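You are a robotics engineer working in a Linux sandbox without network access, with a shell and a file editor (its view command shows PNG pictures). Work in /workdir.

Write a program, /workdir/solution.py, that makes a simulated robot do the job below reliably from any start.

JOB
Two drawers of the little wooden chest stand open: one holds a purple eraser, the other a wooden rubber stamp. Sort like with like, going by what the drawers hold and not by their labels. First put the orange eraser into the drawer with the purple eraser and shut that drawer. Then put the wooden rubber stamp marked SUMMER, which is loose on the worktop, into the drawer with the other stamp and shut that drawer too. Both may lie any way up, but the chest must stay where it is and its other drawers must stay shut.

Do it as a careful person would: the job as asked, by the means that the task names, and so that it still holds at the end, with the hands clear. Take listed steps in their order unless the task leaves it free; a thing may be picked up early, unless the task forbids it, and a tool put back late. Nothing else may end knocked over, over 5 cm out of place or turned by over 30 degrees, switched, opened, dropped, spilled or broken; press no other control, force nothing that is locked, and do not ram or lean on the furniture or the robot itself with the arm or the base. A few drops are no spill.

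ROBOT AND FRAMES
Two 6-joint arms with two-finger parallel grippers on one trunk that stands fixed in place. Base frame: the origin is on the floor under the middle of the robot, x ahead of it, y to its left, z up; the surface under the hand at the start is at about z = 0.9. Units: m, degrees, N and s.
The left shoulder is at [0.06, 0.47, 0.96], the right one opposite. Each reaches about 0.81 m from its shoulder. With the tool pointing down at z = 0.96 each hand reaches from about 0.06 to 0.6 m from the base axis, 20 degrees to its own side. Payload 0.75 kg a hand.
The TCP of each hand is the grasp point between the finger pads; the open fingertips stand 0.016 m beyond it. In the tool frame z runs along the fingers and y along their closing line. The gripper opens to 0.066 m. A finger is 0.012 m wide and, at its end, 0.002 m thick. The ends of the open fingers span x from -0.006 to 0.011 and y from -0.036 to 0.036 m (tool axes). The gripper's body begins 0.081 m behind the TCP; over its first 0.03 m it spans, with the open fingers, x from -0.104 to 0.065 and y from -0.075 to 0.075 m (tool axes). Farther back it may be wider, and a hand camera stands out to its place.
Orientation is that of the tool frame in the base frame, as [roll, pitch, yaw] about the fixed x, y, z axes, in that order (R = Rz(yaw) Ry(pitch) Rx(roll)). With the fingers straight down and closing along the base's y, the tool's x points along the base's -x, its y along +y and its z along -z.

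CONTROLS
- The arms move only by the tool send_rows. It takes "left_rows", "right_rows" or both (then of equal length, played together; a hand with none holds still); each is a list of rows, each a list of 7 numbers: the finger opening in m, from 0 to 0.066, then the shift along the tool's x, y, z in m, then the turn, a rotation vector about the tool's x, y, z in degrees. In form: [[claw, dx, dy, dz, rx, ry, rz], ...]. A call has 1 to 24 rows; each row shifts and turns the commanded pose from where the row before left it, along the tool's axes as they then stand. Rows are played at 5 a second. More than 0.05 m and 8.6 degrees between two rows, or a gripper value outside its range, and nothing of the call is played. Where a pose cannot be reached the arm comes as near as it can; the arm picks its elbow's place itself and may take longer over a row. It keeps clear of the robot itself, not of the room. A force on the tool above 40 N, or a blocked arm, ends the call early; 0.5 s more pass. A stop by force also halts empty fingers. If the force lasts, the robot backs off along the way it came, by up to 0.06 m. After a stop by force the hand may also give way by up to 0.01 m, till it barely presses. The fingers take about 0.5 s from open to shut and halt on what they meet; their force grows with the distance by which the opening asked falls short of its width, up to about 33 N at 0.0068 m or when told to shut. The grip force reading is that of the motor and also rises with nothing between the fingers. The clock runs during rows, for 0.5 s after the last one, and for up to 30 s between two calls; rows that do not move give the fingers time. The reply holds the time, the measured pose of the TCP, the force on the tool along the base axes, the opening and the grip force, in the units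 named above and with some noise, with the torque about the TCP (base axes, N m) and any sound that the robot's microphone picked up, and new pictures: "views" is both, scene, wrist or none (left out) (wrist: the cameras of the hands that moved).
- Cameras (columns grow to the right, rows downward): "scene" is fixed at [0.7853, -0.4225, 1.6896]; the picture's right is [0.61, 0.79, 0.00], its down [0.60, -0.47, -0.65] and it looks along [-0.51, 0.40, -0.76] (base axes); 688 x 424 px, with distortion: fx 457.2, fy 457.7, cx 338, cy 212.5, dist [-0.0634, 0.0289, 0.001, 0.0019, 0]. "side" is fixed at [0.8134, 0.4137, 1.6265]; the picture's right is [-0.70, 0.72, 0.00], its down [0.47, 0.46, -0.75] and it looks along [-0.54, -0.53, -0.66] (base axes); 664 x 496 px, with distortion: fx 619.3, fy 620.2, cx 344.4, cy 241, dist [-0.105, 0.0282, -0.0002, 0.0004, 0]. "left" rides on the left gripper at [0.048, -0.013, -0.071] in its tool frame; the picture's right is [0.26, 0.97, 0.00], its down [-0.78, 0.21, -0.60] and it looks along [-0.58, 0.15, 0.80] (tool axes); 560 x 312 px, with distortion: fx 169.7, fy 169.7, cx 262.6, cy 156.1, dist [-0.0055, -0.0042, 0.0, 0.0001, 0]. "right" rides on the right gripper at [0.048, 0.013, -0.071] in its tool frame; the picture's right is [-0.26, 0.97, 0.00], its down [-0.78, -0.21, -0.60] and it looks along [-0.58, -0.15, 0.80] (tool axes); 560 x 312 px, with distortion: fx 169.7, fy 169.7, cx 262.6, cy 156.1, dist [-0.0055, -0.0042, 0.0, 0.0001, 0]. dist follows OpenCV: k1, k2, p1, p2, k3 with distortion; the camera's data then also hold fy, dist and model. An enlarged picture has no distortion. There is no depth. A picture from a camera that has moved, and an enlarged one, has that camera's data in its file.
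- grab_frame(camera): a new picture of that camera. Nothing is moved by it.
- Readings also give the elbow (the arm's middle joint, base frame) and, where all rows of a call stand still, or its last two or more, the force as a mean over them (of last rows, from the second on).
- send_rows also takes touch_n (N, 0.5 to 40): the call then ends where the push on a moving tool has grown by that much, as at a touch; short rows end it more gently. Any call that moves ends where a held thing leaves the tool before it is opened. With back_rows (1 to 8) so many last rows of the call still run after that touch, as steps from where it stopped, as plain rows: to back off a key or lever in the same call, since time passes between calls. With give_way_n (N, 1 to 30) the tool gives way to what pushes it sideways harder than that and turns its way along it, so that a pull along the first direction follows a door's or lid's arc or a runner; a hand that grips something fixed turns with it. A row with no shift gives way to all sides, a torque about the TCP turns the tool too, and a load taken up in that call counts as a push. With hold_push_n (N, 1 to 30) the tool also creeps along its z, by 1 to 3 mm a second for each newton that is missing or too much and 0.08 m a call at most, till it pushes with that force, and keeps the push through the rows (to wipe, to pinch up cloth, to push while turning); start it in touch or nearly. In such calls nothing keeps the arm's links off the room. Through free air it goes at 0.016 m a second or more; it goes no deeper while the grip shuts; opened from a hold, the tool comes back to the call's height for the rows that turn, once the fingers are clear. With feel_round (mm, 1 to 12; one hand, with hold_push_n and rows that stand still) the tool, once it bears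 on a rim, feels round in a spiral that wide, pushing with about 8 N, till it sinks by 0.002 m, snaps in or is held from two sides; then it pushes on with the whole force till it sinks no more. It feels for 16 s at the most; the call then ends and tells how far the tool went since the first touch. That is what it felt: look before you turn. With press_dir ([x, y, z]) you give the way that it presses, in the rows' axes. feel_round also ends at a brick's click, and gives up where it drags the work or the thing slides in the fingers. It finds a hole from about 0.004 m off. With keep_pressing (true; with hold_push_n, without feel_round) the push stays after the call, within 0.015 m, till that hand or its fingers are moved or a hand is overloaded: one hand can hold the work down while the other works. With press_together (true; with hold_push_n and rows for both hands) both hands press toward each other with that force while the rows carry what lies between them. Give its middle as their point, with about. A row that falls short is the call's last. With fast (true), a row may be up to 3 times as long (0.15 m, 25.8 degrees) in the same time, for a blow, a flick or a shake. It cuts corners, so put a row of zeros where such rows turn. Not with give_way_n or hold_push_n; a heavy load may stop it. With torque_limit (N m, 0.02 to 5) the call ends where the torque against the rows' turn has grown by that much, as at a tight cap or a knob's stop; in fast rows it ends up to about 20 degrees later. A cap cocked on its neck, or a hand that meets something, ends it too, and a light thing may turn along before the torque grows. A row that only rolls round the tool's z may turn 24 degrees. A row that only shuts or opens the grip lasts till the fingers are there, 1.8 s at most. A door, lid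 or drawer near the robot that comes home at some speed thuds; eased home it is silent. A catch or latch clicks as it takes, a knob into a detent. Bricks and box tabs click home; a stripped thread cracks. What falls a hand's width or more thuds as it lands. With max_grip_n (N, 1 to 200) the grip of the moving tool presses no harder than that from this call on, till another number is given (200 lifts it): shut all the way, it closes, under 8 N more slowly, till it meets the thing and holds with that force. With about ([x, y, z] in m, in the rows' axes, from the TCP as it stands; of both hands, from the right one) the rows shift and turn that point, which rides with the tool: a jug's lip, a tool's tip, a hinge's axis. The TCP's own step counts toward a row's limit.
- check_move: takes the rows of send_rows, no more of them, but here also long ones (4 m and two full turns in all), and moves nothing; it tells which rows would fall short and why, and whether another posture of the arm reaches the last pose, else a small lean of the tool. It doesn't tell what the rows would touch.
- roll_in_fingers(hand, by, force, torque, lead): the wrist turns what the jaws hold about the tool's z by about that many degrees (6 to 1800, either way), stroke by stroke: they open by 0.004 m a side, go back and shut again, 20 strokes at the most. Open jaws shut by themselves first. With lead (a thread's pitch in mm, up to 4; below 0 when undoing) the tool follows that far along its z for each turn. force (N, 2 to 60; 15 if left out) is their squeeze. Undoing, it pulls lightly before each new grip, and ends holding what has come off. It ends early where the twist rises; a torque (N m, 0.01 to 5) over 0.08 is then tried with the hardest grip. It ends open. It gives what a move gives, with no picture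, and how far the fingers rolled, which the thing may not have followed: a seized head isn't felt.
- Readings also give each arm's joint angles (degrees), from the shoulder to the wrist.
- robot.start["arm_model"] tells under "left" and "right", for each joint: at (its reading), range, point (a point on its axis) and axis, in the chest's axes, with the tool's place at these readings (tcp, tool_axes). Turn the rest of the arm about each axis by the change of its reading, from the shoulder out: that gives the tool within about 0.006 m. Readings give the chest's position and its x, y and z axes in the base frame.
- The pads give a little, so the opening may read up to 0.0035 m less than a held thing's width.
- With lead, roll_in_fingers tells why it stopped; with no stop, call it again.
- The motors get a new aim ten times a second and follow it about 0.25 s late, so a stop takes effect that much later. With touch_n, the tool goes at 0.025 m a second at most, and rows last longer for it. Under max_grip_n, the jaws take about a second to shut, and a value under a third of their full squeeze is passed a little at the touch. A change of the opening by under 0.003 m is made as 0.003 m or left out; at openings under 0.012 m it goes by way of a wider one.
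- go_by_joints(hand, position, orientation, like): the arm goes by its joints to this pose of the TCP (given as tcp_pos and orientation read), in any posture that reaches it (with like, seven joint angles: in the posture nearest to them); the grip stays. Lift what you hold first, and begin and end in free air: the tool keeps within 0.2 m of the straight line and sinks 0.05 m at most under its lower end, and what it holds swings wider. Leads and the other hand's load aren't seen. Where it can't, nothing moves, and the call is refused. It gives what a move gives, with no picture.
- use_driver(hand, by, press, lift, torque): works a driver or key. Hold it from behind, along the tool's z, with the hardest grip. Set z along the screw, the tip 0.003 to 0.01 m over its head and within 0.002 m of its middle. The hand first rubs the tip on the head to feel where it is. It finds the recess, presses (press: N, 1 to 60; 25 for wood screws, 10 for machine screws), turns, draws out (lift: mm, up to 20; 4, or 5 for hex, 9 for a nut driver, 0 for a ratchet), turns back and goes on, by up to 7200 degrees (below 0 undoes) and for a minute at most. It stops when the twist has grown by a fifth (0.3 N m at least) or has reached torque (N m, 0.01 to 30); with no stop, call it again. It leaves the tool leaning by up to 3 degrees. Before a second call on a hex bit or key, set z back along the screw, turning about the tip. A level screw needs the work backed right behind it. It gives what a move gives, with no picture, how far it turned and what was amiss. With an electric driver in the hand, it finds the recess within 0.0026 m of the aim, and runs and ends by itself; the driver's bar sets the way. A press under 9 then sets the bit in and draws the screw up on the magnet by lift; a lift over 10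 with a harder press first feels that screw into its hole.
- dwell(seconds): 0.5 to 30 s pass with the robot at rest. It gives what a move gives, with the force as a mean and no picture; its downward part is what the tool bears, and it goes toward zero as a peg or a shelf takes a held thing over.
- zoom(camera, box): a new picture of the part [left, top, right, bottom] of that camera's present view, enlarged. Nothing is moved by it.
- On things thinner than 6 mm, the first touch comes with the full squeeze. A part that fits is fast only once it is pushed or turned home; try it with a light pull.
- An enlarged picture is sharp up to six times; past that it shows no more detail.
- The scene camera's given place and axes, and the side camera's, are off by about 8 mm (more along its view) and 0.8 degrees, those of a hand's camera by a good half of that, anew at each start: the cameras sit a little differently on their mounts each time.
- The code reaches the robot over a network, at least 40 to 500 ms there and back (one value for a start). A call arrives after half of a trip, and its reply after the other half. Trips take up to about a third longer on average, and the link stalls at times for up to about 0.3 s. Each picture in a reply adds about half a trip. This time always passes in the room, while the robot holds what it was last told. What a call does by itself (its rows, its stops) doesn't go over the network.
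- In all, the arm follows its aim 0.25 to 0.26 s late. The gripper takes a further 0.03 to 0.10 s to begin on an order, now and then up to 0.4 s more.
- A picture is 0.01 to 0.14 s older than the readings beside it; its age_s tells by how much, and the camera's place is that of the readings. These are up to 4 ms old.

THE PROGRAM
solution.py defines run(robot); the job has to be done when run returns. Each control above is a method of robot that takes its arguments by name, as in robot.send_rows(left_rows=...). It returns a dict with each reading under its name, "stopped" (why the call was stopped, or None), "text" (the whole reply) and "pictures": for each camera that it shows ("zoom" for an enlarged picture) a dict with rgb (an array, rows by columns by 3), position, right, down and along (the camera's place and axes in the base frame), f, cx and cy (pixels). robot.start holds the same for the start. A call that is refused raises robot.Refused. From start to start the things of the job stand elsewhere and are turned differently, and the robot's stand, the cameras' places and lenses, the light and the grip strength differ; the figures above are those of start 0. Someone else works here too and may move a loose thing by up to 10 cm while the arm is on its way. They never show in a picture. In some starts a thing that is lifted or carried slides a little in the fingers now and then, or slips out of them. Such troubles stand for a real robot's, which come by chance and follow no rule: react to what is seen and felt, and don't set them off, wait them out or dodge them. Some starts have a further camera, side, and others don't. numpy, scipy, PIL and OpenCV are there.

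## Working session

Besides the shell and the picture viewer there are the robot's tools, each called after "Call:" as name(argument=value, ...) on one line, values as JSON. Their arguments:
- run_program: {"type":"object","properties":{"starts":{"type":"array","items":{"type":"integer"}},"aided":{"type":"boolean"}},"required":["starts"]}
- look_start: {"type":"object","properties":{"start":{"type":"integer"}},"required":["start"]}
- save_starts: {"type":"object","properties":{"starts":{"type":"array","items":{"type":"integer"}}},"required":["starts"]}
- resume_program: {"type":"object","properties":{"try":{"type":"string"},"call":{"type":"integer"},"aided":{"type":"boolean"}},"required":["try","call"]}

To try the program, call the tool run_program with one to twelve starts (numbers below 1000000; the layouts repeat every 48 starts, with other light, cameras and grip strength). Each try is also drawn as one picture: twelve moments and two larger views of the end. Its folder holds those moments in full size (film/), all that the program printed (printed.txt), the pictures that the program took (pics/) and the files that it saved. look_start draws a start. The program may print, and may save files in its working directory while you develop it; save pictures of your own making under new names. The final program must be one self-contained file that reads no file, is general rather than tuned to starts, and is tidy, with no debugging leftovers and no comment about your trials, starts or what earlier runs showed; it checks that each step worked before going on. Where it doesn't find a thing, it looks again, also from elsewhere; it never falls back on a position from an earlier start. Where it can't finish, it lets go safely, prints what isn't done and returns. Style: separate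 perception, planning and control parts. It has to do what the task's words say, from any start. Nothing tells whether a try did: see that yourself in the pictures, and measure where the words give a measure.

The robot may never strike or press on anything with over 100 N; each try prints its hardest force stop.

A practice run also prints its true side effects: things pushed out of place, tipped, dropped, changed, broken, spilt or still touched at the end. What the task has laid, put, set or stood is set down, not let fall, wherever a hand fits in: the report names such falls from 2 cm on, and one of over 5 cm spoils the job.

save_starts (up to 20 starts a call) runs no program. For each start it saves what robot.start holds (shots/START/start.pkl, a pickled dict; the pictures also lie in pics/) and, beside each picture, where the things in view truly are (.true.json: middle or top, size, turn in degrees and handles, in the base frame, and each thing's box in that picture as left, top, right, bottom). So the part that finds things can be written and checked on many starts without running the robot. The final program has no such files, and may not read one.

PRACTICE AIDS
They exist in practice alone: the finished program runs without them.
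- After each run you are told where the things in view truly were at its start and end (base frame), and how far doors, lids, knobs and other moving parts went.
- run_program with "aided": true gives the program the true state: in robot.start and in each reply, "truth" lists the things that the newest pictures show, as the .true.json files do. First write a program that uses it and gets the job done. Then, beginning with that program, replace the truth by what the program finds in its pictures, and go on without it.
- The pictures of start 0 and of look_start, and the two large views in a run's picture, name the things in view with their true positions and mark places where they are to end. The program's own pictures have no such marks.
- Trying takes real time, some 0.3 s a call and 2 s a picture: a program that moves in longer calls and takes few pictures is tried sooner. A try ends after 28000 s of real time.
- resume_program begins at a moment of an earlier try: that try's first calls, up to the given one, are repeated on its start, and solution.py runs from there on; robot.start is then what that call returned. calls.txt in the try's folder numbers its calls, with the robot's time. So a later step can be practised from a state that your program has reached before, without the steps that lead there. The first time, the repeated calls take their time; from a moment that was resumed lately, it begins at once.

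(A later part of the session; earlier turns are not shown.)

```bash
cd /workdir && cat parts/40_search.py
```

```text
# =============================================================================
# Perception: finding the chest and the things
# =============================================================================

def level_poses(xs, ys, z, headings):
    """All the upright poses at this height with these places and headings."""
    x, y, angle = (a.ravel() for a in np.meshgrid(xs, ys, headings, indexing="ij"))
    return shift(x, y, z) @ turn("z", angle)


def sample(view, picture, pixels, otherwise):
    return np.where(view.free(pixels, 1), picture[view.index(pixels)], otherwise)


def outline_scores(view, likeness, frames, inside, corners, margin):
    """For each pose, how much better a colour fills a shape's outline than a ring round it."""
    seen = inverse(view.frame) @ frames
    compass = turn("z", np.arange(12) * 30)[:, :2, 0]
    hull = view.pixels(carry(seen, corners))
    ring = np.take_along_axis(hull, (hull @ compass.T).argmax(1)[..., None], 1)
    ring = ring + compass * (1.5 + margin * view.f / np.maximum(seen[:, 2, 3], 0.02))[:, None, None]
    ring = np.concatenate([ring, (ring + np.roll(ring, 1, 1)) / 2], 1)
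    fill = sample(view, likeness, view.pixels(carry(seen, inside)), 0.3).mean(1)
    return fill - 1.5 * sample(view, likeness, ring, 0.2).mean(1)


def best_apart(frames, scores, distance, count):
    """The indices of the best poses that lie apart from each other."""
    chosen, left = [], np.ones(len(frames), bool)
    while left.any() and len(chosen) < count:
        chosen.append(np.where(left, scores, -np.inf).argmax())
        left &= np.linalg.norm(frames[:, :3, 3] - frames[chosen[-1], :3, 3], axis=1) > distance
    return chosen


def coloured_places(view, likeness, area, step, z, lift):
    """The places of a grid over an area where the point this high above z shows the colour."""
    places = level_poses(*(np.arange(low, high + step / 2, step) for low, high in area), z, [0])
    seen = carry(inverse(view.frame), places[:, :3, 3] + lift)
    return places[(seen[:, 2] > 0.03) & (sample(view, likeness, view.pixels(seen), 0) > 0.4)]


def chest_candidates(view):
    """Chests with two top drawers open that would explain the wood in the picture, the likeliest first."""
    likeness = view.likeness("wood")
    places = coloured_places(view, likeness, ((0.3, 0.8), (-0.8, 0.8)), 0.012, TABLE_Z, [0.03, 0, Chest.BODY[1, 2]])
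    frames = (places[:, None] @ turn("z", np.arange(-24, 25, 8))).reshape(-1, 4, 4)
    if not len(frames):
        return []
    scores, outs = [], Chest.TRAVEL * (1 - np.eye(3))
    for out in outs:
        parts = [Chest.BODY] + [Chest(np.eye(4), out).drawer_box(k) for k in np.flatnonzero(out)]
        inside = [box_grid(shrunk(box, 6 * MM), counts) for box, counts in zip(parts, [(3, 6, 2), (3, 3, 1), (3, 3, 1)])]
        inside[1][:, 2] = inside[2][:, 2] = Chest.RIM
        corners = np.concatenate([box_corners(box) for box in parts])
        scores.append(outline_scores(view, likeness, frames, np.concatenate(inside), corners, 0.012))
    best = np.max(scores, 0)
    return [Chest(frames[k], outs[np.argmax(scores, 0)[k]]) for k in best_apart(frames, best, 0.05, 3) if best[k] > 0.15]


def chest_mask(view, chest):
    mask = np.zeros_like(view.blocked)
    for box in chest.solids():
        cv2.fillConvexPoly(mask, view.outline(carry(inverse(view.frame) @ chest.frame, box_corners(shrunk(box, -2 * MM)))), 1)
    return mask > 0


def thing_likeness(view, thing, chest):
    """Where the picture has a thing's colour, with the print filled in. The chest counts neither for nor against."""
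    size = 1 + 2 * int(1.5 * MM * view.f / (view.frame[2, 3] - TABLE_Z) + 0.5)
    likeness = cv2.morphologyEx(view.likeness(thing.colour), cv2.MORPH_CLOSE, np.ones((size, size)))
    return np.where(chest_mask(view, chest), np.float32(0.2), likeness)


def thing_scores(view, likeness, thing, frames):
    return outline_scores(view, likeness, frames, box_grid(thing.coloured, (5, 3, 2)), box_corners(thing.coloured), 6 * MM)


def thing_candidates(view, thing, chest, area, z):
    """Poses of a thing lying at the height z that would explain its colour in the picture, the likeliest first."""
    likeness = thing_likeness(view, thing, chest)
    places = coloured_places(view, cv2.blur(likeness, (3, 3)), area, 5 * MM, z + thing.half[2], 0)
    frames = (places[:, None] @ turn("z", np.arange(0, 180, 12)) @ shift(-thing.coloured[:, 0].mean())).reshape(-1, 4, 4)
    if not len(frames):
        return []
    parts = np.array_split(frames, len(frames) // 20000 + 1)
    scores = np.concatenate([thing_scores(view, likeness, thing, part) for part in parts])
    return [frames[k] for k in best_apart(frames, scores, 0.04, 4) if scores[k] > 0.25]


def area_round(frame, reach):
    return frame[:2, 3, None] + [-reach, reach]


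FIRM = ((0, 0, 0), (0, 0, 0))


def find_chest(camera):
    """The chest, from wherever it shows in this camera's view; or None."""
    for rough in chest_candidates(camera.look()):
        view, loose = camera.look(rough.corners(0.04)), ((0, 0, 8), (20, 20, 0))
        outs = sorted(Chest.TRAVEL * (1 - np.eye(3)), key=lambda out: np.abs(out - rough.out).sum())
        trials = [Chest(frame, out) for frame in (pose(rough.frame[:3, 3]), rough.frame) for out in outs]
        fits = [camera.fitter(view, chest.shape(), chest.frame, loose).best(300) for chest in trials]
        fit, chest = max(zip(fits, trials), key=lambda pair: pair[0].count * pair[0].share)
        if fit.share > 0.4 and fit.count > 100:
            return Chest(camera.learn(view, fit, chest.frame, loose), chest.out)
    return None


def register(camera, view, chest, hidden=None, loose=FIRM):
    """Corrects the camera's belief, and a loose chest's place, by its edges in a view; tells whether they were found."""
    spread = camera.spread
    for doubt in (1, 9):
        camera.spread = spread * doubt
        fit = camera.fitter(view, chest.shape(), chest.frame, loose, hidden=hidden).best(300)
        if fit.share > 0.42 and fit.count > 40:
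            chest.frame = camera.learn(view, fit, chest.frame, loose)
            return True
    camera.spread = spread
    return False


def fit_thing(camera, view, thing, chest, frames, loose, marks=0.6, in_drawer=False):
    """The best fit of a thing near one of these poses, and that pose; or None if its edges or marks don't show."""
    options = dict(hidden=view.behind(chest.frame, chest.solids(hollow=in_drawer)), dark_ground=not in_drawer)
    fits = [camera.fitter(view, thing.shape, frame, loose, 0.1 if in_drawer else 1, **options).best(150) for frame in frames]
    found = [(fit, frame) for fit, frame in zip(fits, frames)
             if fit.count > 28 and fit.marks > marks and fit.share > max(0.33, 1.12 - fit.marks)]
    return max(found, key=lambda pair: pair[0].merit, default=None)


def ways_to_lie(thing, frame, z):
    """The poses in which a thing can lie at the height z with its coloured part where this pose has it."""
    middle = shift(thing.coloured[:, 0].mean())
    flat = shift(*(frame @ middle)[:2, 3], z) @ turn("z", heading(frame))
    flips = turn("z", [0, 180] if middle[0, 3] else [0])
    return [flat @ flip @ inverse(middle) @ shift(z=thing.upright(rest)[1][2]) @ rest for rest in thing.rests for flip in flips]


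def find_thing(camera, view, thing, chest, area, z):
    """The pose of a thing that lies at the height z anywhere in an area of the view; or None."""
    loose = ((0.3, 0.3, 10), (5, 5, 0.3))
    for rough in thing_candidates(view, thing, chest, area, z):
        close = camera.look(carry(rough, box_corners(thing.box(0.03))))
        for frame in thing_candidates(close, thing, chest, area_round(rough, 0.04), z)[:1]:
            found = fit_thing(camera, close, thing, chest, ways_to_lie(thing, frame, z), loose, marks=0.66)
            if found:
                return camera.learn(close, *found, loose)
    return None


def find_again(camera, thing, chest, frame, loose):
    """The pose of a thing that lay within some mm and degrees of this one; or None."""
    view = camera.look(carry(frame, box_corners(thing.box(0.02 + 2 * loose * MM))))
    loose = ((0.3, 0.3, loose), (loose, loose, 0.3))
    found = fit_thing(camera, view, thing, chest, [frame], loose, marks=0.45)
    return camera.learn(view, *found, loose) if found else None


def find_in_drawer(camera, view, thing, chest, frames, loose):
    """The pose of a thing that lies in a drawer, near one of these; or None."""
    found = fit_thing(camera, view, thing, chest, frames, loose, in_drawer=True)
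    return camera.frame @ found[0].frame if found else None


def find_clutter(view, chest):
    """A function of points on the worktop: how likely it is that something lies there. The bare worktop is dark."""
    light = view.smooth.mean(2)
    before = carry(chest.frame, box_grid([(-0.25, -0.25, 0), (-0.1, 0.25, 0)], (10, 30, 1)))
    bare = np.median(light[view.index(view.project(before))])
    picture = ramp(light, 1.5 * bare + 20, 2 * bare + 40)
    return lambda points: sample(view, picture, view.project(points), 0.5)


def find_held(camera, view, thing, guesses, hidden):
    """A held thing's pose in the tool frame: near the first guess, unless the view clearly shows it elsewhere; or None."""
    def fit(held, slide):
        ways = freedom(tips, (1, 4 * slide, 1.5), (2 * slide, 1, 1.5 * slide))
        return Fitter(view, thing.shape, inverse(camera.mount) @ held, ways, hidden, dark_ground=False).best(150 * slide)

    tips = inverse(camera.mount) @ pose(Gripper.TIP)
    near = fit(guesses[0], 1)
    best = max([fit(held, 4) for held in guesses], key=lambda fit: fit.merit)
    if near.merit > 0.87 * best.merit:
        best = near
    return camera.mount @ best.frame if best.share > 0.5 and best.count > 30 else None


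def label_out(view, chest, column, drop, farthest):
    """How far before the chest a drawer's label shows, which is paler than the wood round it; and how clearly."""
    outs = np.arange(-4 * MM, farthest, 0.25 * MM)
    ys = Chest.COLUMNS[column] + np.linspace(-0.9, 0.9, 21) * Chest.LABEL_HALF
    zs = Chest.LABEL_Z[:, None] - drop + np.array([[-0.8, 0.8], [0.8, -0.8]]) * MM
    points = np.stack(np.broadcast_arrays(-outs[:, None, None, None], ys, zs[..., None]), -1)
    pixels = view.project(carry(chest.frame, points.reshape(-1, 3))).reshape(len(outs), 2, 2, len(ys), 2)
    outside, inside = np.moveaxis(view.between_pixels(view.warmth(), pixels), 2, 0)
    shown = view.free(pixels).all(2)
    contrasts = (np.clip(10 * (outside - inside), -1, 1) * shown).sum(2) / (shown.sum(2) + 4)
    clearness = np.sqrt(np.maximum(contrasts, 0).prod(1))
    return outs[np.argmax(clearness)], clearness.max()


def drawer_out(view, chest, column):
    """How far a top drawer stands out, if possible as against the shut one below it; or None if it doesn't show."""
    out, clearness = label_out(view, chest, column, 0, Chest.TRAVEL + 6 * MM)
    zero, zero_clearness = label_out(view, chest, column, Chest.ROW_PITCH, 4 * MM)
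    return max(out - zero * (zero_clearness > 0.5), 0) if clearness > 0.35 else None


def follow_chest(camera, view, chest, column):
    """Corrects the chest's place after a push on a drawer, without going by that drawer; tells whether it was found."""
    swept = shrunk(chest.with_out(column, chest.out[column] + Chest.KNOB_LENGTH).drawer_box(column), -2 * MM)
    body = chest.with_out(column, 0)
    found = register(camera, view, body, view.behind(chest.frame, [swept]), ((0, 0, 2), (4, 3, 0)))
    chest.frame = body.frame
    return found


def in_drawer_poses(thing, chest, column):
    """Poses of a thing lying across a drawer's floor, from front to back."""
    xs = np.arange(Chest.WALL - chest.out[column] + thing.half[1], 0.01, 0.014)
    headings = [90, -90] if thing.coloured[:, 0].mean() else [90]
    return chest.frame @ level_poses(xs, [Chest.COLUMNS[column]], Chest.FLOOR + thing.half[2], headings)


def find_residents(camera, view, chest):
    """What the two open drawers hold: for each of the two things its drawer and its pose; or None."""
    def purple(column):
        low, high = chest.drawer_box(column)
        layer = box_grid([(*low[:2], Chest.FLOOR + 0.012), (*high[:2], Chest.FLOOR + 0.012)], (30, 30, 1))
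        return sample(view, likeness, view.project(carry(chest.frame, layer)), 0).mean()

    likeness = view.likeness("purple")
    plain, coloured = sorted(np.argsort(chest.out)[1:], key=purple)
    if purple(coloured) < 0.03 + 2 * purple(plain):
        return None
    found = {thing: (column, find_in_drawer(camera, view, thing, chest, in_drawer_poses(thing, chest, column),
                                            ((0, 0, 5), (7, 3, 0.3))))
             for thing, column in ((PURPLE_ERASER, coloured), (OTHER_STAMP, plain))}
    return found if all(frame is not None for _, frame in found.values()) else None
```

```bash
cd /workdir && cat parts/25_kinematics.py parts/50_planning.py parts/60_control.py
```

```text
class Kinematics:
    """An arm. Its joints: heading, the upper arm's rise, the elbow's bend, and the wrist's roll, pitch and roll."""

    LOW = np.array([-170, 14, 13, -130, 14, -170]) * DEG
    HIGH = np.array([170, 170, 160, 130, 124, 170]) * DEG
    AXES = "zyyxyx"
    SIGNS = np.array([1, -1, 1, 1, 1, 1])

    def __init__(self, start, hand):
        model = start["arm_model"][hand]
        points = np.r_[model["point"], [model["tcp"]]] @ np.array(start["chest axes"]) + start["chest position"]
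        self.shoulder = points[1]
        self.upper, self.fore, self.hand = np.linalg.norm(points[[3, 5, 7]] - points[[1, 3, 5]], axis=1)
        self.end = shift(self.hand) @ turn("y", 90)
        self.error = np.zeros(9)                       # to be added to the joints' readings and the shoulder's place

    def links(self, joints):
        """The frame of each joint, once it has turned."""
        frame, frames, joints = pose(self.shoulder + self.error[6:]), [], joints + self.error[:6]
        for k, length in enumerate((0, 0, self.upper, self.fore, 0, 0)):
            frame = frame @ shift(length) @ turn(self.AXES[k], self.SIGNS[k] * joints[..., k] / DEG)
            frames.append(frame)
        return frames

    def forward(self, joints):
        return self.links(joints)[-1] @ self.end

    def twists(self, joints):
        """The twist of the tool for each part of the error, as columns."""
        frames = self.links(joints)
        axes = np.array([sign * f[:3, "xyz".index(axis)] for f, axis, sign in zip(frames, self.AXES, self.SIGNS)])
        return np.c_[np.r_[axes.T, np.cross([f[:3, 3] for f in frames], axes).T], np.eye(6)[:, 3:]]

    def inverse(self, tool):
        """The joints for a pose or a stack of poses. Out of reach, the elbow's bend is below zero."""
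        wrist = tool @ inverse(self.end)
        x, y, z = np.moveaxis(wrist[..., :3, 3] - self.shoulder - self.error[6:], -1, 0)
        cosine = (x * x + y * y + z * z - self.upper ** 2 - self.fore ** 2) / (2 * self.upper * self.fore)
        bend = np.arccos(np.clip(cosine, -1, 1))
        azimuth = np.arctan2(y, x)
        rise = np.arctan2(z, np.hypot(x, y)) + np.arctan2(self.fore * np.sin(bend), self.upper + self.fore * np.cos(bend))
        m = turn("y", (rise - bend) / DEG) @ turn("z", -azimuth / DEG) @ wrist
        joints = [azimuth, rise, bend - np.maximum(cosine - 1, 0), np.arctan2(m[..., 1, 0], -m[..., 2, 0]),
                  np.arccos(np.clip(m[..., 0, 0], -1, 1)), np.arctan2(m[..., 0, 1], m[..., 0, 2])]
        return np.stack(joints, -1) - self.error[:6]

    def room(self, joints):
        """How far the joints are from their nearest limit, in degrees; below zero past it."""
        return np.minimum(joints - self.LOW, self.HIGH - joints).min(-1) / DEG


# =============================================================================
# Planning. Scores are in mm of clearance, less penalties.
# =============================================================================

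DOWN = turn("y", 180)


def maximise(score, bounds, samples=3000, rounds=14):
    """The best score within the bounds, and its parameters. score takes a stack of parameter rows."""
    rng = np.random.default_rng(0)
    low, high = np.transpose(bounds)
    x = rng.random((samples, len(low)))
    values = score(low + x * (high - low))
    for k, reach in enumerate(np.geomspace(0.12, 0.008, rounds)):
        count, leaders = max(1, 16 >> (k * 5 // rounds)), []
        for i in np.argsort(-values):
            if all(np.abs(x[i] - x[j]).max() > 1.5 * reach for j in leaders):
                leaders.append(i)
                if len(leaders) == count:
                    break
        near = np.repeat(x[leaders], samples // 10 // count, 0)
        near = np.clip(near + reach * rng.normal(size=near.shape) * (rng.random(near.shape) < 0.6), 0, 1)
        x, values = np.r_[x[leaders], near], np.r_[values[leaders], score(low + near * (high - low))]
    return values.max(), low + x[values.argmax()] * (high - low)


def shortfall(value, wanted):
    return np.maximum(wanted - value, 0)


def strain(kinematics, tools):
    """A penalty for poses near the joints' limits, and a large one beyond them."""
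    room = kinematics.room(kinematics.inverse(tools))
    return 0.15 * shortfall(room, 14) + 3 * shortfall(room, 1)


def where_reachable(strains, function, *stacks):
    """The function of those rows of the stacks whose strain is bearable, less the strain."""
    values, fair = np.full(len(strains), -30.0), strains < 25
    if fair.any():
        values[fair] = np.maximum(function(*(stack[fair] for stack in stacks)), -30)
    return values - strains


def backed(tools, distance):
    return tools @ shift(z=-distance)


class Room:
    """What the hand has to keep clear of: the worktop, the chest and the things whose places are known."""

    BODY_POINTS = np.concatenate([box_frame_points(box, 0.014) for box in Gripper.BODY])

    def __init__(self, chest=None, things=(), clutter=None):
        self.clutter = clutter
        self.parts = [(frame, [thing.box()]) for thing, frame in things]
        if chest is not None:
            self.parts.append((chest.frame, chest.solids()))

    def distance(self, frames, points):
        """For each pose, the least distance in mm of these points from anything but the worktop."""
        least = np.full(len(frames), 50 * MM)
        for frame, boxes in self.parts:
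            local = carry(inverse(frame) @ frames, points).astype(np.float32)
            low, high = local.min(1) - 0.02, local.max(1) + 0.02
            for box in np.asarray(boxes):
                near = np.all((low < box[1]) & (high > box[0]), 1)
                if near.any():
                    least[near] = np.minimum(least[near], box_distance(local[near], [box]).min(1))
        return least / MM

    def height(self, frames, points):
        return (carry(frames, points)[..., 2].min(1) - TABLE_Z) / MM

    def hand(self, tools, opening):
        """The hand's clearance in each pose. Its body needs more than the fingers, which may near the worktop."""
        body = np.minimum(self.distance(tools, self.BODY_POINTS), self.height(tools, self.BODY_POINTS))
        for frame, boxes in self.parts:
            corners = carry(inverse(tools) @ frame, np.concatenate([box_corners(box) for box in boxes]))
            body = np.minimum(body, box_distance(corners, Gripper.BODY).min(1) / MM)
        return np.minimum(body - 5, self.distance(tools, Gripper.finger_points(opening)))

    def travel(self, tools, opening, load):
        """The least clearance on a way through free air. load: points that ride with the tool."""
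        points = np.r_[Gripper.finger_points(opening), load]
        return min(self.hand(tools, opening).min(), self.distance(tools, points).min(), self.height(tools, points).min())


def plan_route(kinematics, room, start, goal, opening, load):
    """Joint positions that lead to the goal through free air, over the obstacles if need be; or None."""
    def clearance(path):
        joints = np.concatenate([np.linspace(a, b, 30) for a, b in zip(path, path[1:])])
        return room.travel(kinematics.forward(joints), opening, load)

    wanted = min(20, room.travel(kinematics.forward(np.array([start, goal])), opening, load) - 1)
    rise = np.eye(6)[1] * DEG
    paths = [[start, goal]] + [[start, start + a * rise, goal + b * rise, goal]
                               for a, b in ((0, 6), (6, 0), (6, 6), (12, 6), (6, 12), (14, 14), (26, 26))]
    for least in (wanted, min(wanted, 4)):
        for path in paths:
            if clearance(path) >= least:
                return path[1:]
    return None


def plan_look(kinematics, room, target, distance, lean, azimuth):
    """A pose of the open hand that points at the target from about this distance, lean and side; and its score."""
    def tools(x):
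        return backed(pose(target) @ turn("z", x[:, 0]) @ turn("y", -x[:, 1]) @ turn("z", x[:, 2]) @ DOWN, x[:, 3])

    def score(x):
        fit = -0.1 * np.abs(x[:, 0] - azimuth) - 0.15 * np.abs(x[:, 1] - lean) - 0.02 * np.abs(x[:, 2])
        clear = where_reachable(strain(kinematics, tools(x)), lambda t: np.minimum(room.hand(t, Gripper.OPEN), 20), tools(x))
        return clear - 20 + fit - 40 * np.abs(x[:, 3] - distance)

    bounds = [(azimuth - 50, azimuth + 50), (lean - 20, lean + 20), (-180, 180), (0.7 * distance, 1.2 * distance)]
    value, x = maximise(score, bounds, 600, 8)
    return value, tools(x[None])[0]


class Grasp:
    """How to take a thing that lies upright with these half sizes: across its width, with the hand leaning along it."""

    STAND_OFF, SPARE = 0.085, 18 * MM

    def __init__(self, half):
        self.half, self.width = half, 2 * half[1]
        self.opening = min(self.width + self.SPARE, Gripper.OPEN)
        self.bounds = [(-58, 58), (8 * MM - half[0], half[0] - 8 * MM)]
        self.points = box_frame_points([-half, half], 6 * MM)

    def tools(self, x):
        """The tool in the thing's frame, for rows of lean and place along the thing."""
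        height = np.maximum(2 * self.half[2] - 10 * MM, (3 + 5 * np.abs(np.sin(x[:, 0] * DEG))) * MM)
        return shift(x[:, 1], 0, height - self.half[2]) @ turn("y", x[:, 0]) @ DOWN @ pose(-Gripper.TIP)

    def cost(self, x):
        return 0.008 * np.abs(x[:, 0]) + 0.04 * np.abs(x[:, 1]) / MM

    def ways_out(self, room, frames, tools):
        """The clearance of a thing drawn back along the hand, or more flatly; and these two directions."""
        ways = [-tools[:, :3, 2], unit(-tools[:, :3, 2] * [1, 1, 0.2])]
        clearances = [np.min([room.distance(pose(way * d) @ frames, self.points) for d in (0.015, 0.035, 0.06)], 0)
                      for way in ways]
        return np.array(clearances) - [[0], [1]], np.array(ways)

    def on_level(self, kinematics, room, frames, tools):
        """The score, at most zero, of taking the thing from these poses or setting it down there."""
        def clear(frames, tools):
            hand = np.minimum(room.hand(tools, self.opening), room.hand(backed(tools, 0.03), self.opening))
            return -shortfall(np.minimum(hand, self.ways_out(room, frames, tools)[0].max(0)), 7)

        strains = 0.5 * (strain(kinematics, tools) + strain(kinematics, backed(tools, self.STAND_OFF)))
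        return where_reachable(strains, clear, frames, tools)

    def either_way(self, kinematics, room, frames, tools):
        """The score of the better of the two ways round, and for each the turn of the thing's frame that it means."""
        flips = turn("z", [0, 180])
        scores = [self.on_level(kinematics, room, frames @ flip, frames @ flip @ tools) for flip in flips]
        return np.max(scores, 0), flips[np.argmax(scores, 0)]


class Berth:
    """The free room in an open drawer, for a thing with these half sizes."""

    GAP, HEADROOM = 4 * MM, 14 * MM

    def __init__(self, chest, column, resident, half):
        self.chest, self.column, self.half, self.release = chest, column, half, 2 * half[1] + 4 * MM
        self.core = box_frame_points(shrunk([-half, half], Thing.ROUNDING), 5 * MM)
        self.resident_front, self.resident_top = resident[:, 0].min(), resident[:, 2].max()
        may_overlap = self.resident_top + 2 * half[2] < Chest.CEILING - 4 * MM
        y, inner = Chest.COLUMNS[column], Chest.HALF - Chest.WALL
        self.low = np.array([Chest.WALL - chest.out[column], y - inner])
        self.high = np.array([0 if may_overlap else min(self.resident_front, 0), y + inner])
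        self.bounds = [*((self.low + self.high)[:, None] / 2 + [-8 * MM, 8 * MM]), (-200, 200), (-22, 22), (-22, 22),
                       (self.GAP, 16 * MM)]

    def poses(self, x):
        """The thing's pose at release in the chest's frame, for rows of x, y, heading, pitch, roll and gap below."""
        frames = shift(x[:, 0], x[:, 1]) @ turn("z", x[:, 2]) @ turn("y", x[:, 3]) @ turn("x", x[:, 4])
        points = carry(frames, self.core)
        over = (points[..., 0] > self.resident_front - 2 * Thing.ROUNDING) & (self.high[0] > self.resident_front)
        frames[:, 2, 3] = (np.where(over, self.resident_top, Chest.FLOOR) - points[..., 2]).max(1) + Thing.ROUNDING + x[:, 5]
        return frames

    def tool(self, row, height, grip):
        """The pose of the tool that holds the thing this high over its place."""
        return shift(z=height) @ self.chest.frame @ self.poses(row[None])[0] @ grip

    def margin(self, frames):
        """How far the thing stays from the walls on its way down to each pose in the chest's frame, in mm."""
        flat = carry(frames, self.core)[..., :2]
        return (np.minimum(flat - self.low, self.high - flat).min((1, 2)) - Thing.ROUNDING) / MM

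    def finger_margin(self, tools):
        """How far the opened fingers stay inside the drawer or above its rim, in mm."""
        points = carry(inverse(self.chest.frame) @ tools, Gripper.finger_points(self.release))
        inside = np.minimum(points[..., :2] - self.low, [0, self.high[1]] - points[..., :2]).min(-1)
        above = points[..., 2] - Chest.RIM
        return np.where((inside > 0) & (above > 0), np.hypot(inside, above), np.maximum(inside, above)).min(1) / MM

    def rise(self, frames):
        """How far the thing has to rise from each pose in the chest's frame to clear the chest."""
        return Chest.BODY[1, 2] + self.HEADROOM + Thing.ROUNDING - carry(frames, self.core)[..., 2].min(1)

    def score(self, kinematics, room, x, grips):
        """The score of letting go at these rows (see poses), with the tool at grips in the thing's frame."""
        def clear(frames, tools):
            both = np.array([self.margin(frames), self.finger_margin(tools)])
            fair = both.min(0) > 0
            if fair.any():
                both[1, fair] = np.minimum(both[1, fair], room.hand(tools[fair], self.release))
            return np.minimum(both.min(0), 7) + 0.1 * (np.minimum(both.max(0), 10) - 10) - shortfall(both.min(0), 2)

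        frames = self.poses(x)
        tools = self.chest.frame @ frames @ grips
        strains = 0.5 * (strain(kinematics, tools) + strain(kinematics, shift(z=self.rise(frames)) @ tools))
        drop = (frames[:, 2, 3] - Chest.FLOOR - self.half[2]) / MM
        cost = 0.1 * shortfall(9, drop) + 0.5 * shortfall(14, drop) + 0.015 * np.abs(x[:, 3:5]).sum(1)
        return where_reachable(strains, clear, frames, tools) - cost


def plan_stowing(kinematics, room, grasp, berth, frame):
    """The best grasp that puts a thing from this pose (None: from any) into the drawer: score and grasp's row."""
    def score(x):
        grips = grasp.tools(x)
        values = berth.score(kinematics, room, x[:, 2:], grips) - grasp.cost(x)
        if frame is not None:
            fair, taking = values > -15, np.full(len(x), -30.0)
            frames = np.broadcast_to(frame, grips.shape)
            taking[fair] = np.maximum(grasp.either_way(kinematics, room, frames[fair], grips[fair])[0], -30)
            values += taking
        return values

    value, x = maximise(score, grasp.bounds + berth.bounds, 6000, 18)
    return value, x[:2]


def plan_release(kinematics, room, berth, grip, earlier):
    """The best place in the drawer for a thing held like this, with a heading like that of an earlier row: score and row."""
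    bounds = list(berth.bounds)
    if earlier is not None:
        bounds[2] = (earlier[2] - 15, earlier[2] + 15)
    return maximise(lambda x: berth.score(kinematics, room, x, grip), bounds, 2000, 14)


def plan_staging(kinematics, room, chest, grasp, grips, bounds, more):
    """A pose on the free worktop before the chest to set a thing down in: score, pose and the grasp's row.

    grips gives the tool in the thing's frame for rows within the bounds; more scores the rows and poses further.
    """
    def poses(x):
        return chest.frame @ shift(x[:, -3], x[:, -2], grasp.half[2]) @ turn("z", x[:, -1])

    def score(x):
        frames = poses(x)
        setting = grasp.on_level(kinematics, room, frames, frames @ grips(x))
        crowding = shortfall(room.distance(frames, grasp.points), 45) + 30 * room.clutter(carry(frames, patch)).mean(1)
        return setting + more(x, frames) - crowding - 5 * np.abs(x[:, -2])

    patch = box_grid([(-0.05, -0.035, -grasp.half[2]), (0.05, 0.035, 0)], (9, 7, 1))
    near = max(-0.24, 0.32 - chest.frame[0, 3])
    value, x = maximise(score, bounds + [(near, near + 0.11), (-0.2, 0.2), (-180, 180)], 2000, 10)
    return value, poses(x[None])[0], x[:-3]


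def plan_push(kinematics, chest, column, opening):
    """The score and the pose, in the chest's frame, in which the fingers hold a drawer's knob once it is home."""
    head = (4 * MM - Chest.KNOB_LENGTH, Chest.COLUMNS[column], Chest.KNOB_Z)
    outs = np.linspace(0, chest.out[column], 3)

    def tools(x):
        return pose(head) @ turn("x", x[:, 0]) @ turn("y", x[:, 1]) @ DOWN @ shift(z=4 * MM) @ pose(-Gripper.TIP)

    def clear(home):
        return np.min([Room(chest.with_out(column, out)).hand(chest.frame @ shift(-out) @ home, opening) for out in outs], 0)

    def score(x):
        home, first = chest.frame @ tools(x), backed(chest.frame @ shift(-outs[-1]) @ tools(x), 0.04)
        bend = kinematics.inverse(home)[:, 2] / DEG
        strains = 0.5 * (strain(kinematics, home) + strain(kinematics, first)) + 0.06 * shortfall(bend, 65)
        return where_reachable(strains, lambda t: np.minimum(clear(t), 7), tools(x)) - 0.02 * np.abs(x[:, 1] + 45)

    value, x = maximise(score, [(-180, 180), (-170, -10)], 1000, 8)
    return value, tools(x[None])[0]


# =============================================================================
# Control
# =============================================================================

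class Arm:
    """Moves one arm by its joints, making up for their friction."""

    ROW_SHIFT, ROW_TURN, ROWS = 0.045, 8 * DEG, 24
    TRIM = 0.8 * DEG
    COMPLIANCE = 2.6 * MM                              # up or sideways, for each newton and each metre of reach

    def __init__(self, robot, hand):
        self.robot, self.hand = robot, hand
        self.nominal = Kinematics(robot.start, hand)   # as the robot reckons
        self.kinematics = Kinematics(robot.start, hand)  # as the pictures show
        self.side = np.sign(self.nominal.shoulder[1])
        self.trim = np.zeros(6)                        # what the last short moves have added to the lag
        self.opening = Gripper.OPEN
        self.note(robot.start)
        self.aim = self.joints

    def note(self, reply):
        self.reply = reply
        angles = Rotation.from_euler("xyz", reply[self.hand + "_orientation"], degrees=True)
        self.joints = self.nominal.inverse(pose(reply[self.hand + "_tcp_pos"], angles.as_matrix()))
        self.width = reply[self.hand + "_grip_width"]

    @property
    def tool(self):
        return self.kinematics.forward(self.joints)

    def lag(self, joints, sense):
        """Each joint's reading less its aim once it has moved this way: friction holds it back, weight pulls it down."""
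        outward = self.nominal.forward(joints)[:2, 2] @ [np.cos(joints[0]), np.sin(joints[0])]
        weight = np.cos(joints[1]) + 0.91 * np.cos(joints[1] - joints[2]) + 0.22 * outward
        rising = [-0.14, -0.32 - 1.47 * weight, 0.04, -0.17, -0.17, -0.17]
        falling = [0.14, 0.57 - 0.56 * weight, 0.81, 0.17, 0.17, 0.17]
        return np.where(sense > 0, rising, falling) * DEG + self.trim

    def steps(self, start, end, shift_limit, turn_limit):
        """Equal steps of the joints from start to end, none longer than the limits."""
        poses = self.nominal.forward(np.linspace(start, end, 9))
        longest = np.max([gap(a, b) for a, b in zip(poses, poses[1:])], axis=0) * 8
        swing = self.nominal.upper * np.abs(end - start)[:3].max()
        count = int(max(longest[0] / shift_limit, swing / shift_limit, longest[1] / turn_limit)) + 1
        return list(np.linspace(start, end, count + 1)[1:])

    def play(self, aims, rest):
        """Sends the rows that take the motors through these aims and then rest."""
        path = [self.aim]
        for aim in aims:
            path += self.steps(path[-1], aim, self.ROW_SHIFT, self.ROW_TURN)
        path += [path[-1]] * rest
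        poses = self.nominal.forward(np.array(path))
        moves = inverse(poses[:-1]) @ poses[1:]
        rows = np.c_[np.full(len(moves), self.opening), moves[:, :3, 3], log_rotation(moves[:, :3, :3]) / DEG]
        for k in range(0, len(rows), self.ROWS):
            self.note(self.robot.send_rows(**{self.hand + "_rows": rows[k:k + self.ROWS].tolist()}))
            self.aim = path[min(k + self.ROWS, len(rows))]
            if self.reply["stopped"]:
                self.aim = self.joints
                raise Setback(f"the {self.hand} arm {self.reply['stopped'].split(';')[0]}")
            if np.abs(self.joints - self.aim).max() > 8 * DEG:
                raise Setback(f"the {self.hand} arm didn't follow")

    def reset_aim(self):
        """Makes the commanded pose known, by commanding the present one outright. Only in free air."""
        position, orientation = (self.reply[self.hand + name] for name in ("_tcp_pos", "_orientation"))
        self.aim = self.joints
        try:
            self.note(self.robot.go_by_joints(hand=self.hand, position=position, orientation=orientation))
        except self.robot.Refused as refusal:
            print(f"The {self.hand} arm keeps its aim: {refusal}")

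    def follow(self, path, step=0.03):
        """Goes through these joint positions in rows of this length, leading each joint by its lag."""
        at, aims, sense = self.joints, [self.aim], np.zeros(6)
        self.trim *= np.exp(-gap(self.nominal.forward(at), self.nominal.forward(path[-1]))[0] / 0.04)
        for goal in path:
            moving = np.abs(goal - at) > 0.06 * DEG
            sense = np.where(moving, np.sign(goal - at), sense)
            slack = np.abs(at - self.lag(at, sense) - aims[-1])[moving].max(initial=0)
            for joints in [at] * bool(slack > 0.5 * DEG) + self.steps(at, goal, step, step / 0.03 * 7 * DEG):
                aims.append(np.where(moving, joints - self.lag(joints, sense), aims[-1]))
            at = np.where(moving, goal, at)
        self.play(aims[1:], 1)
        error = (self.joints - self.aim - self.lag(self.joints, sense)) * (sense != 0)
        self.trim = np.clip(self.trim + 0.7 * error, -self.TRIM, self.TRIM)

    def line(self, tool, step=0.01):
        """Goes to a pose in a straight line."""
        start = self.tool
        count = int(gap(start, tool)[0] / 0.012) + 1
        joints = self.kinematics.inverse(np.array([blend(start, tool, (k + 1) / count) for k in range(count)]))
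        if self.kinematics.room(joints).min() < -6:
            raise Setback(f"the {self.hand} arm can't reach")
        self.follow(joints, step)
        if self.miss(tool) > 9 * MM:
            raise Setback(f"something holds the {self.hand} hand back")

    def push(self, start, end, force, step):
        """Goes from one pose to another while bearing on something with about this force."""
        reach = (end[:3, 3] - self.nominal.shoulder) * [1, 1, 0]
        give = pose(self.COMPLIANCE * np.linalg.norm(reach) * (force - unit(reach) * (unit(reach) @ force)))
        first, last = (self.kinematics.inverse(give @ tool) for tool in (start, end))
        self.trim = np.zeros(6)
        first, last = (joints - self.lag(joints, last - first) for joints in (first, last))
        self.play(self.steps(self.aim, first, 3 * step, 2 * DEG) + self.steps(first, last, step, 2 * DEG), 2)

    def miss(self, tool):
        """How far the fingertips are from where this pose has them, with height counting less."""
        error = carry(self.tool, Gripper.TIP[None]) - carry(tool, Gripper.TIP[None])
        return np.linalg.norm(error * [1, 1, 0.6])

    def settle(self, tool, within):
        for _ in range(5):
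            if self.miss(tool) < within:
                break
            self.line(tool)

    def grip(self, opening):
        self.opening = opening
        self.play([], 4)
```

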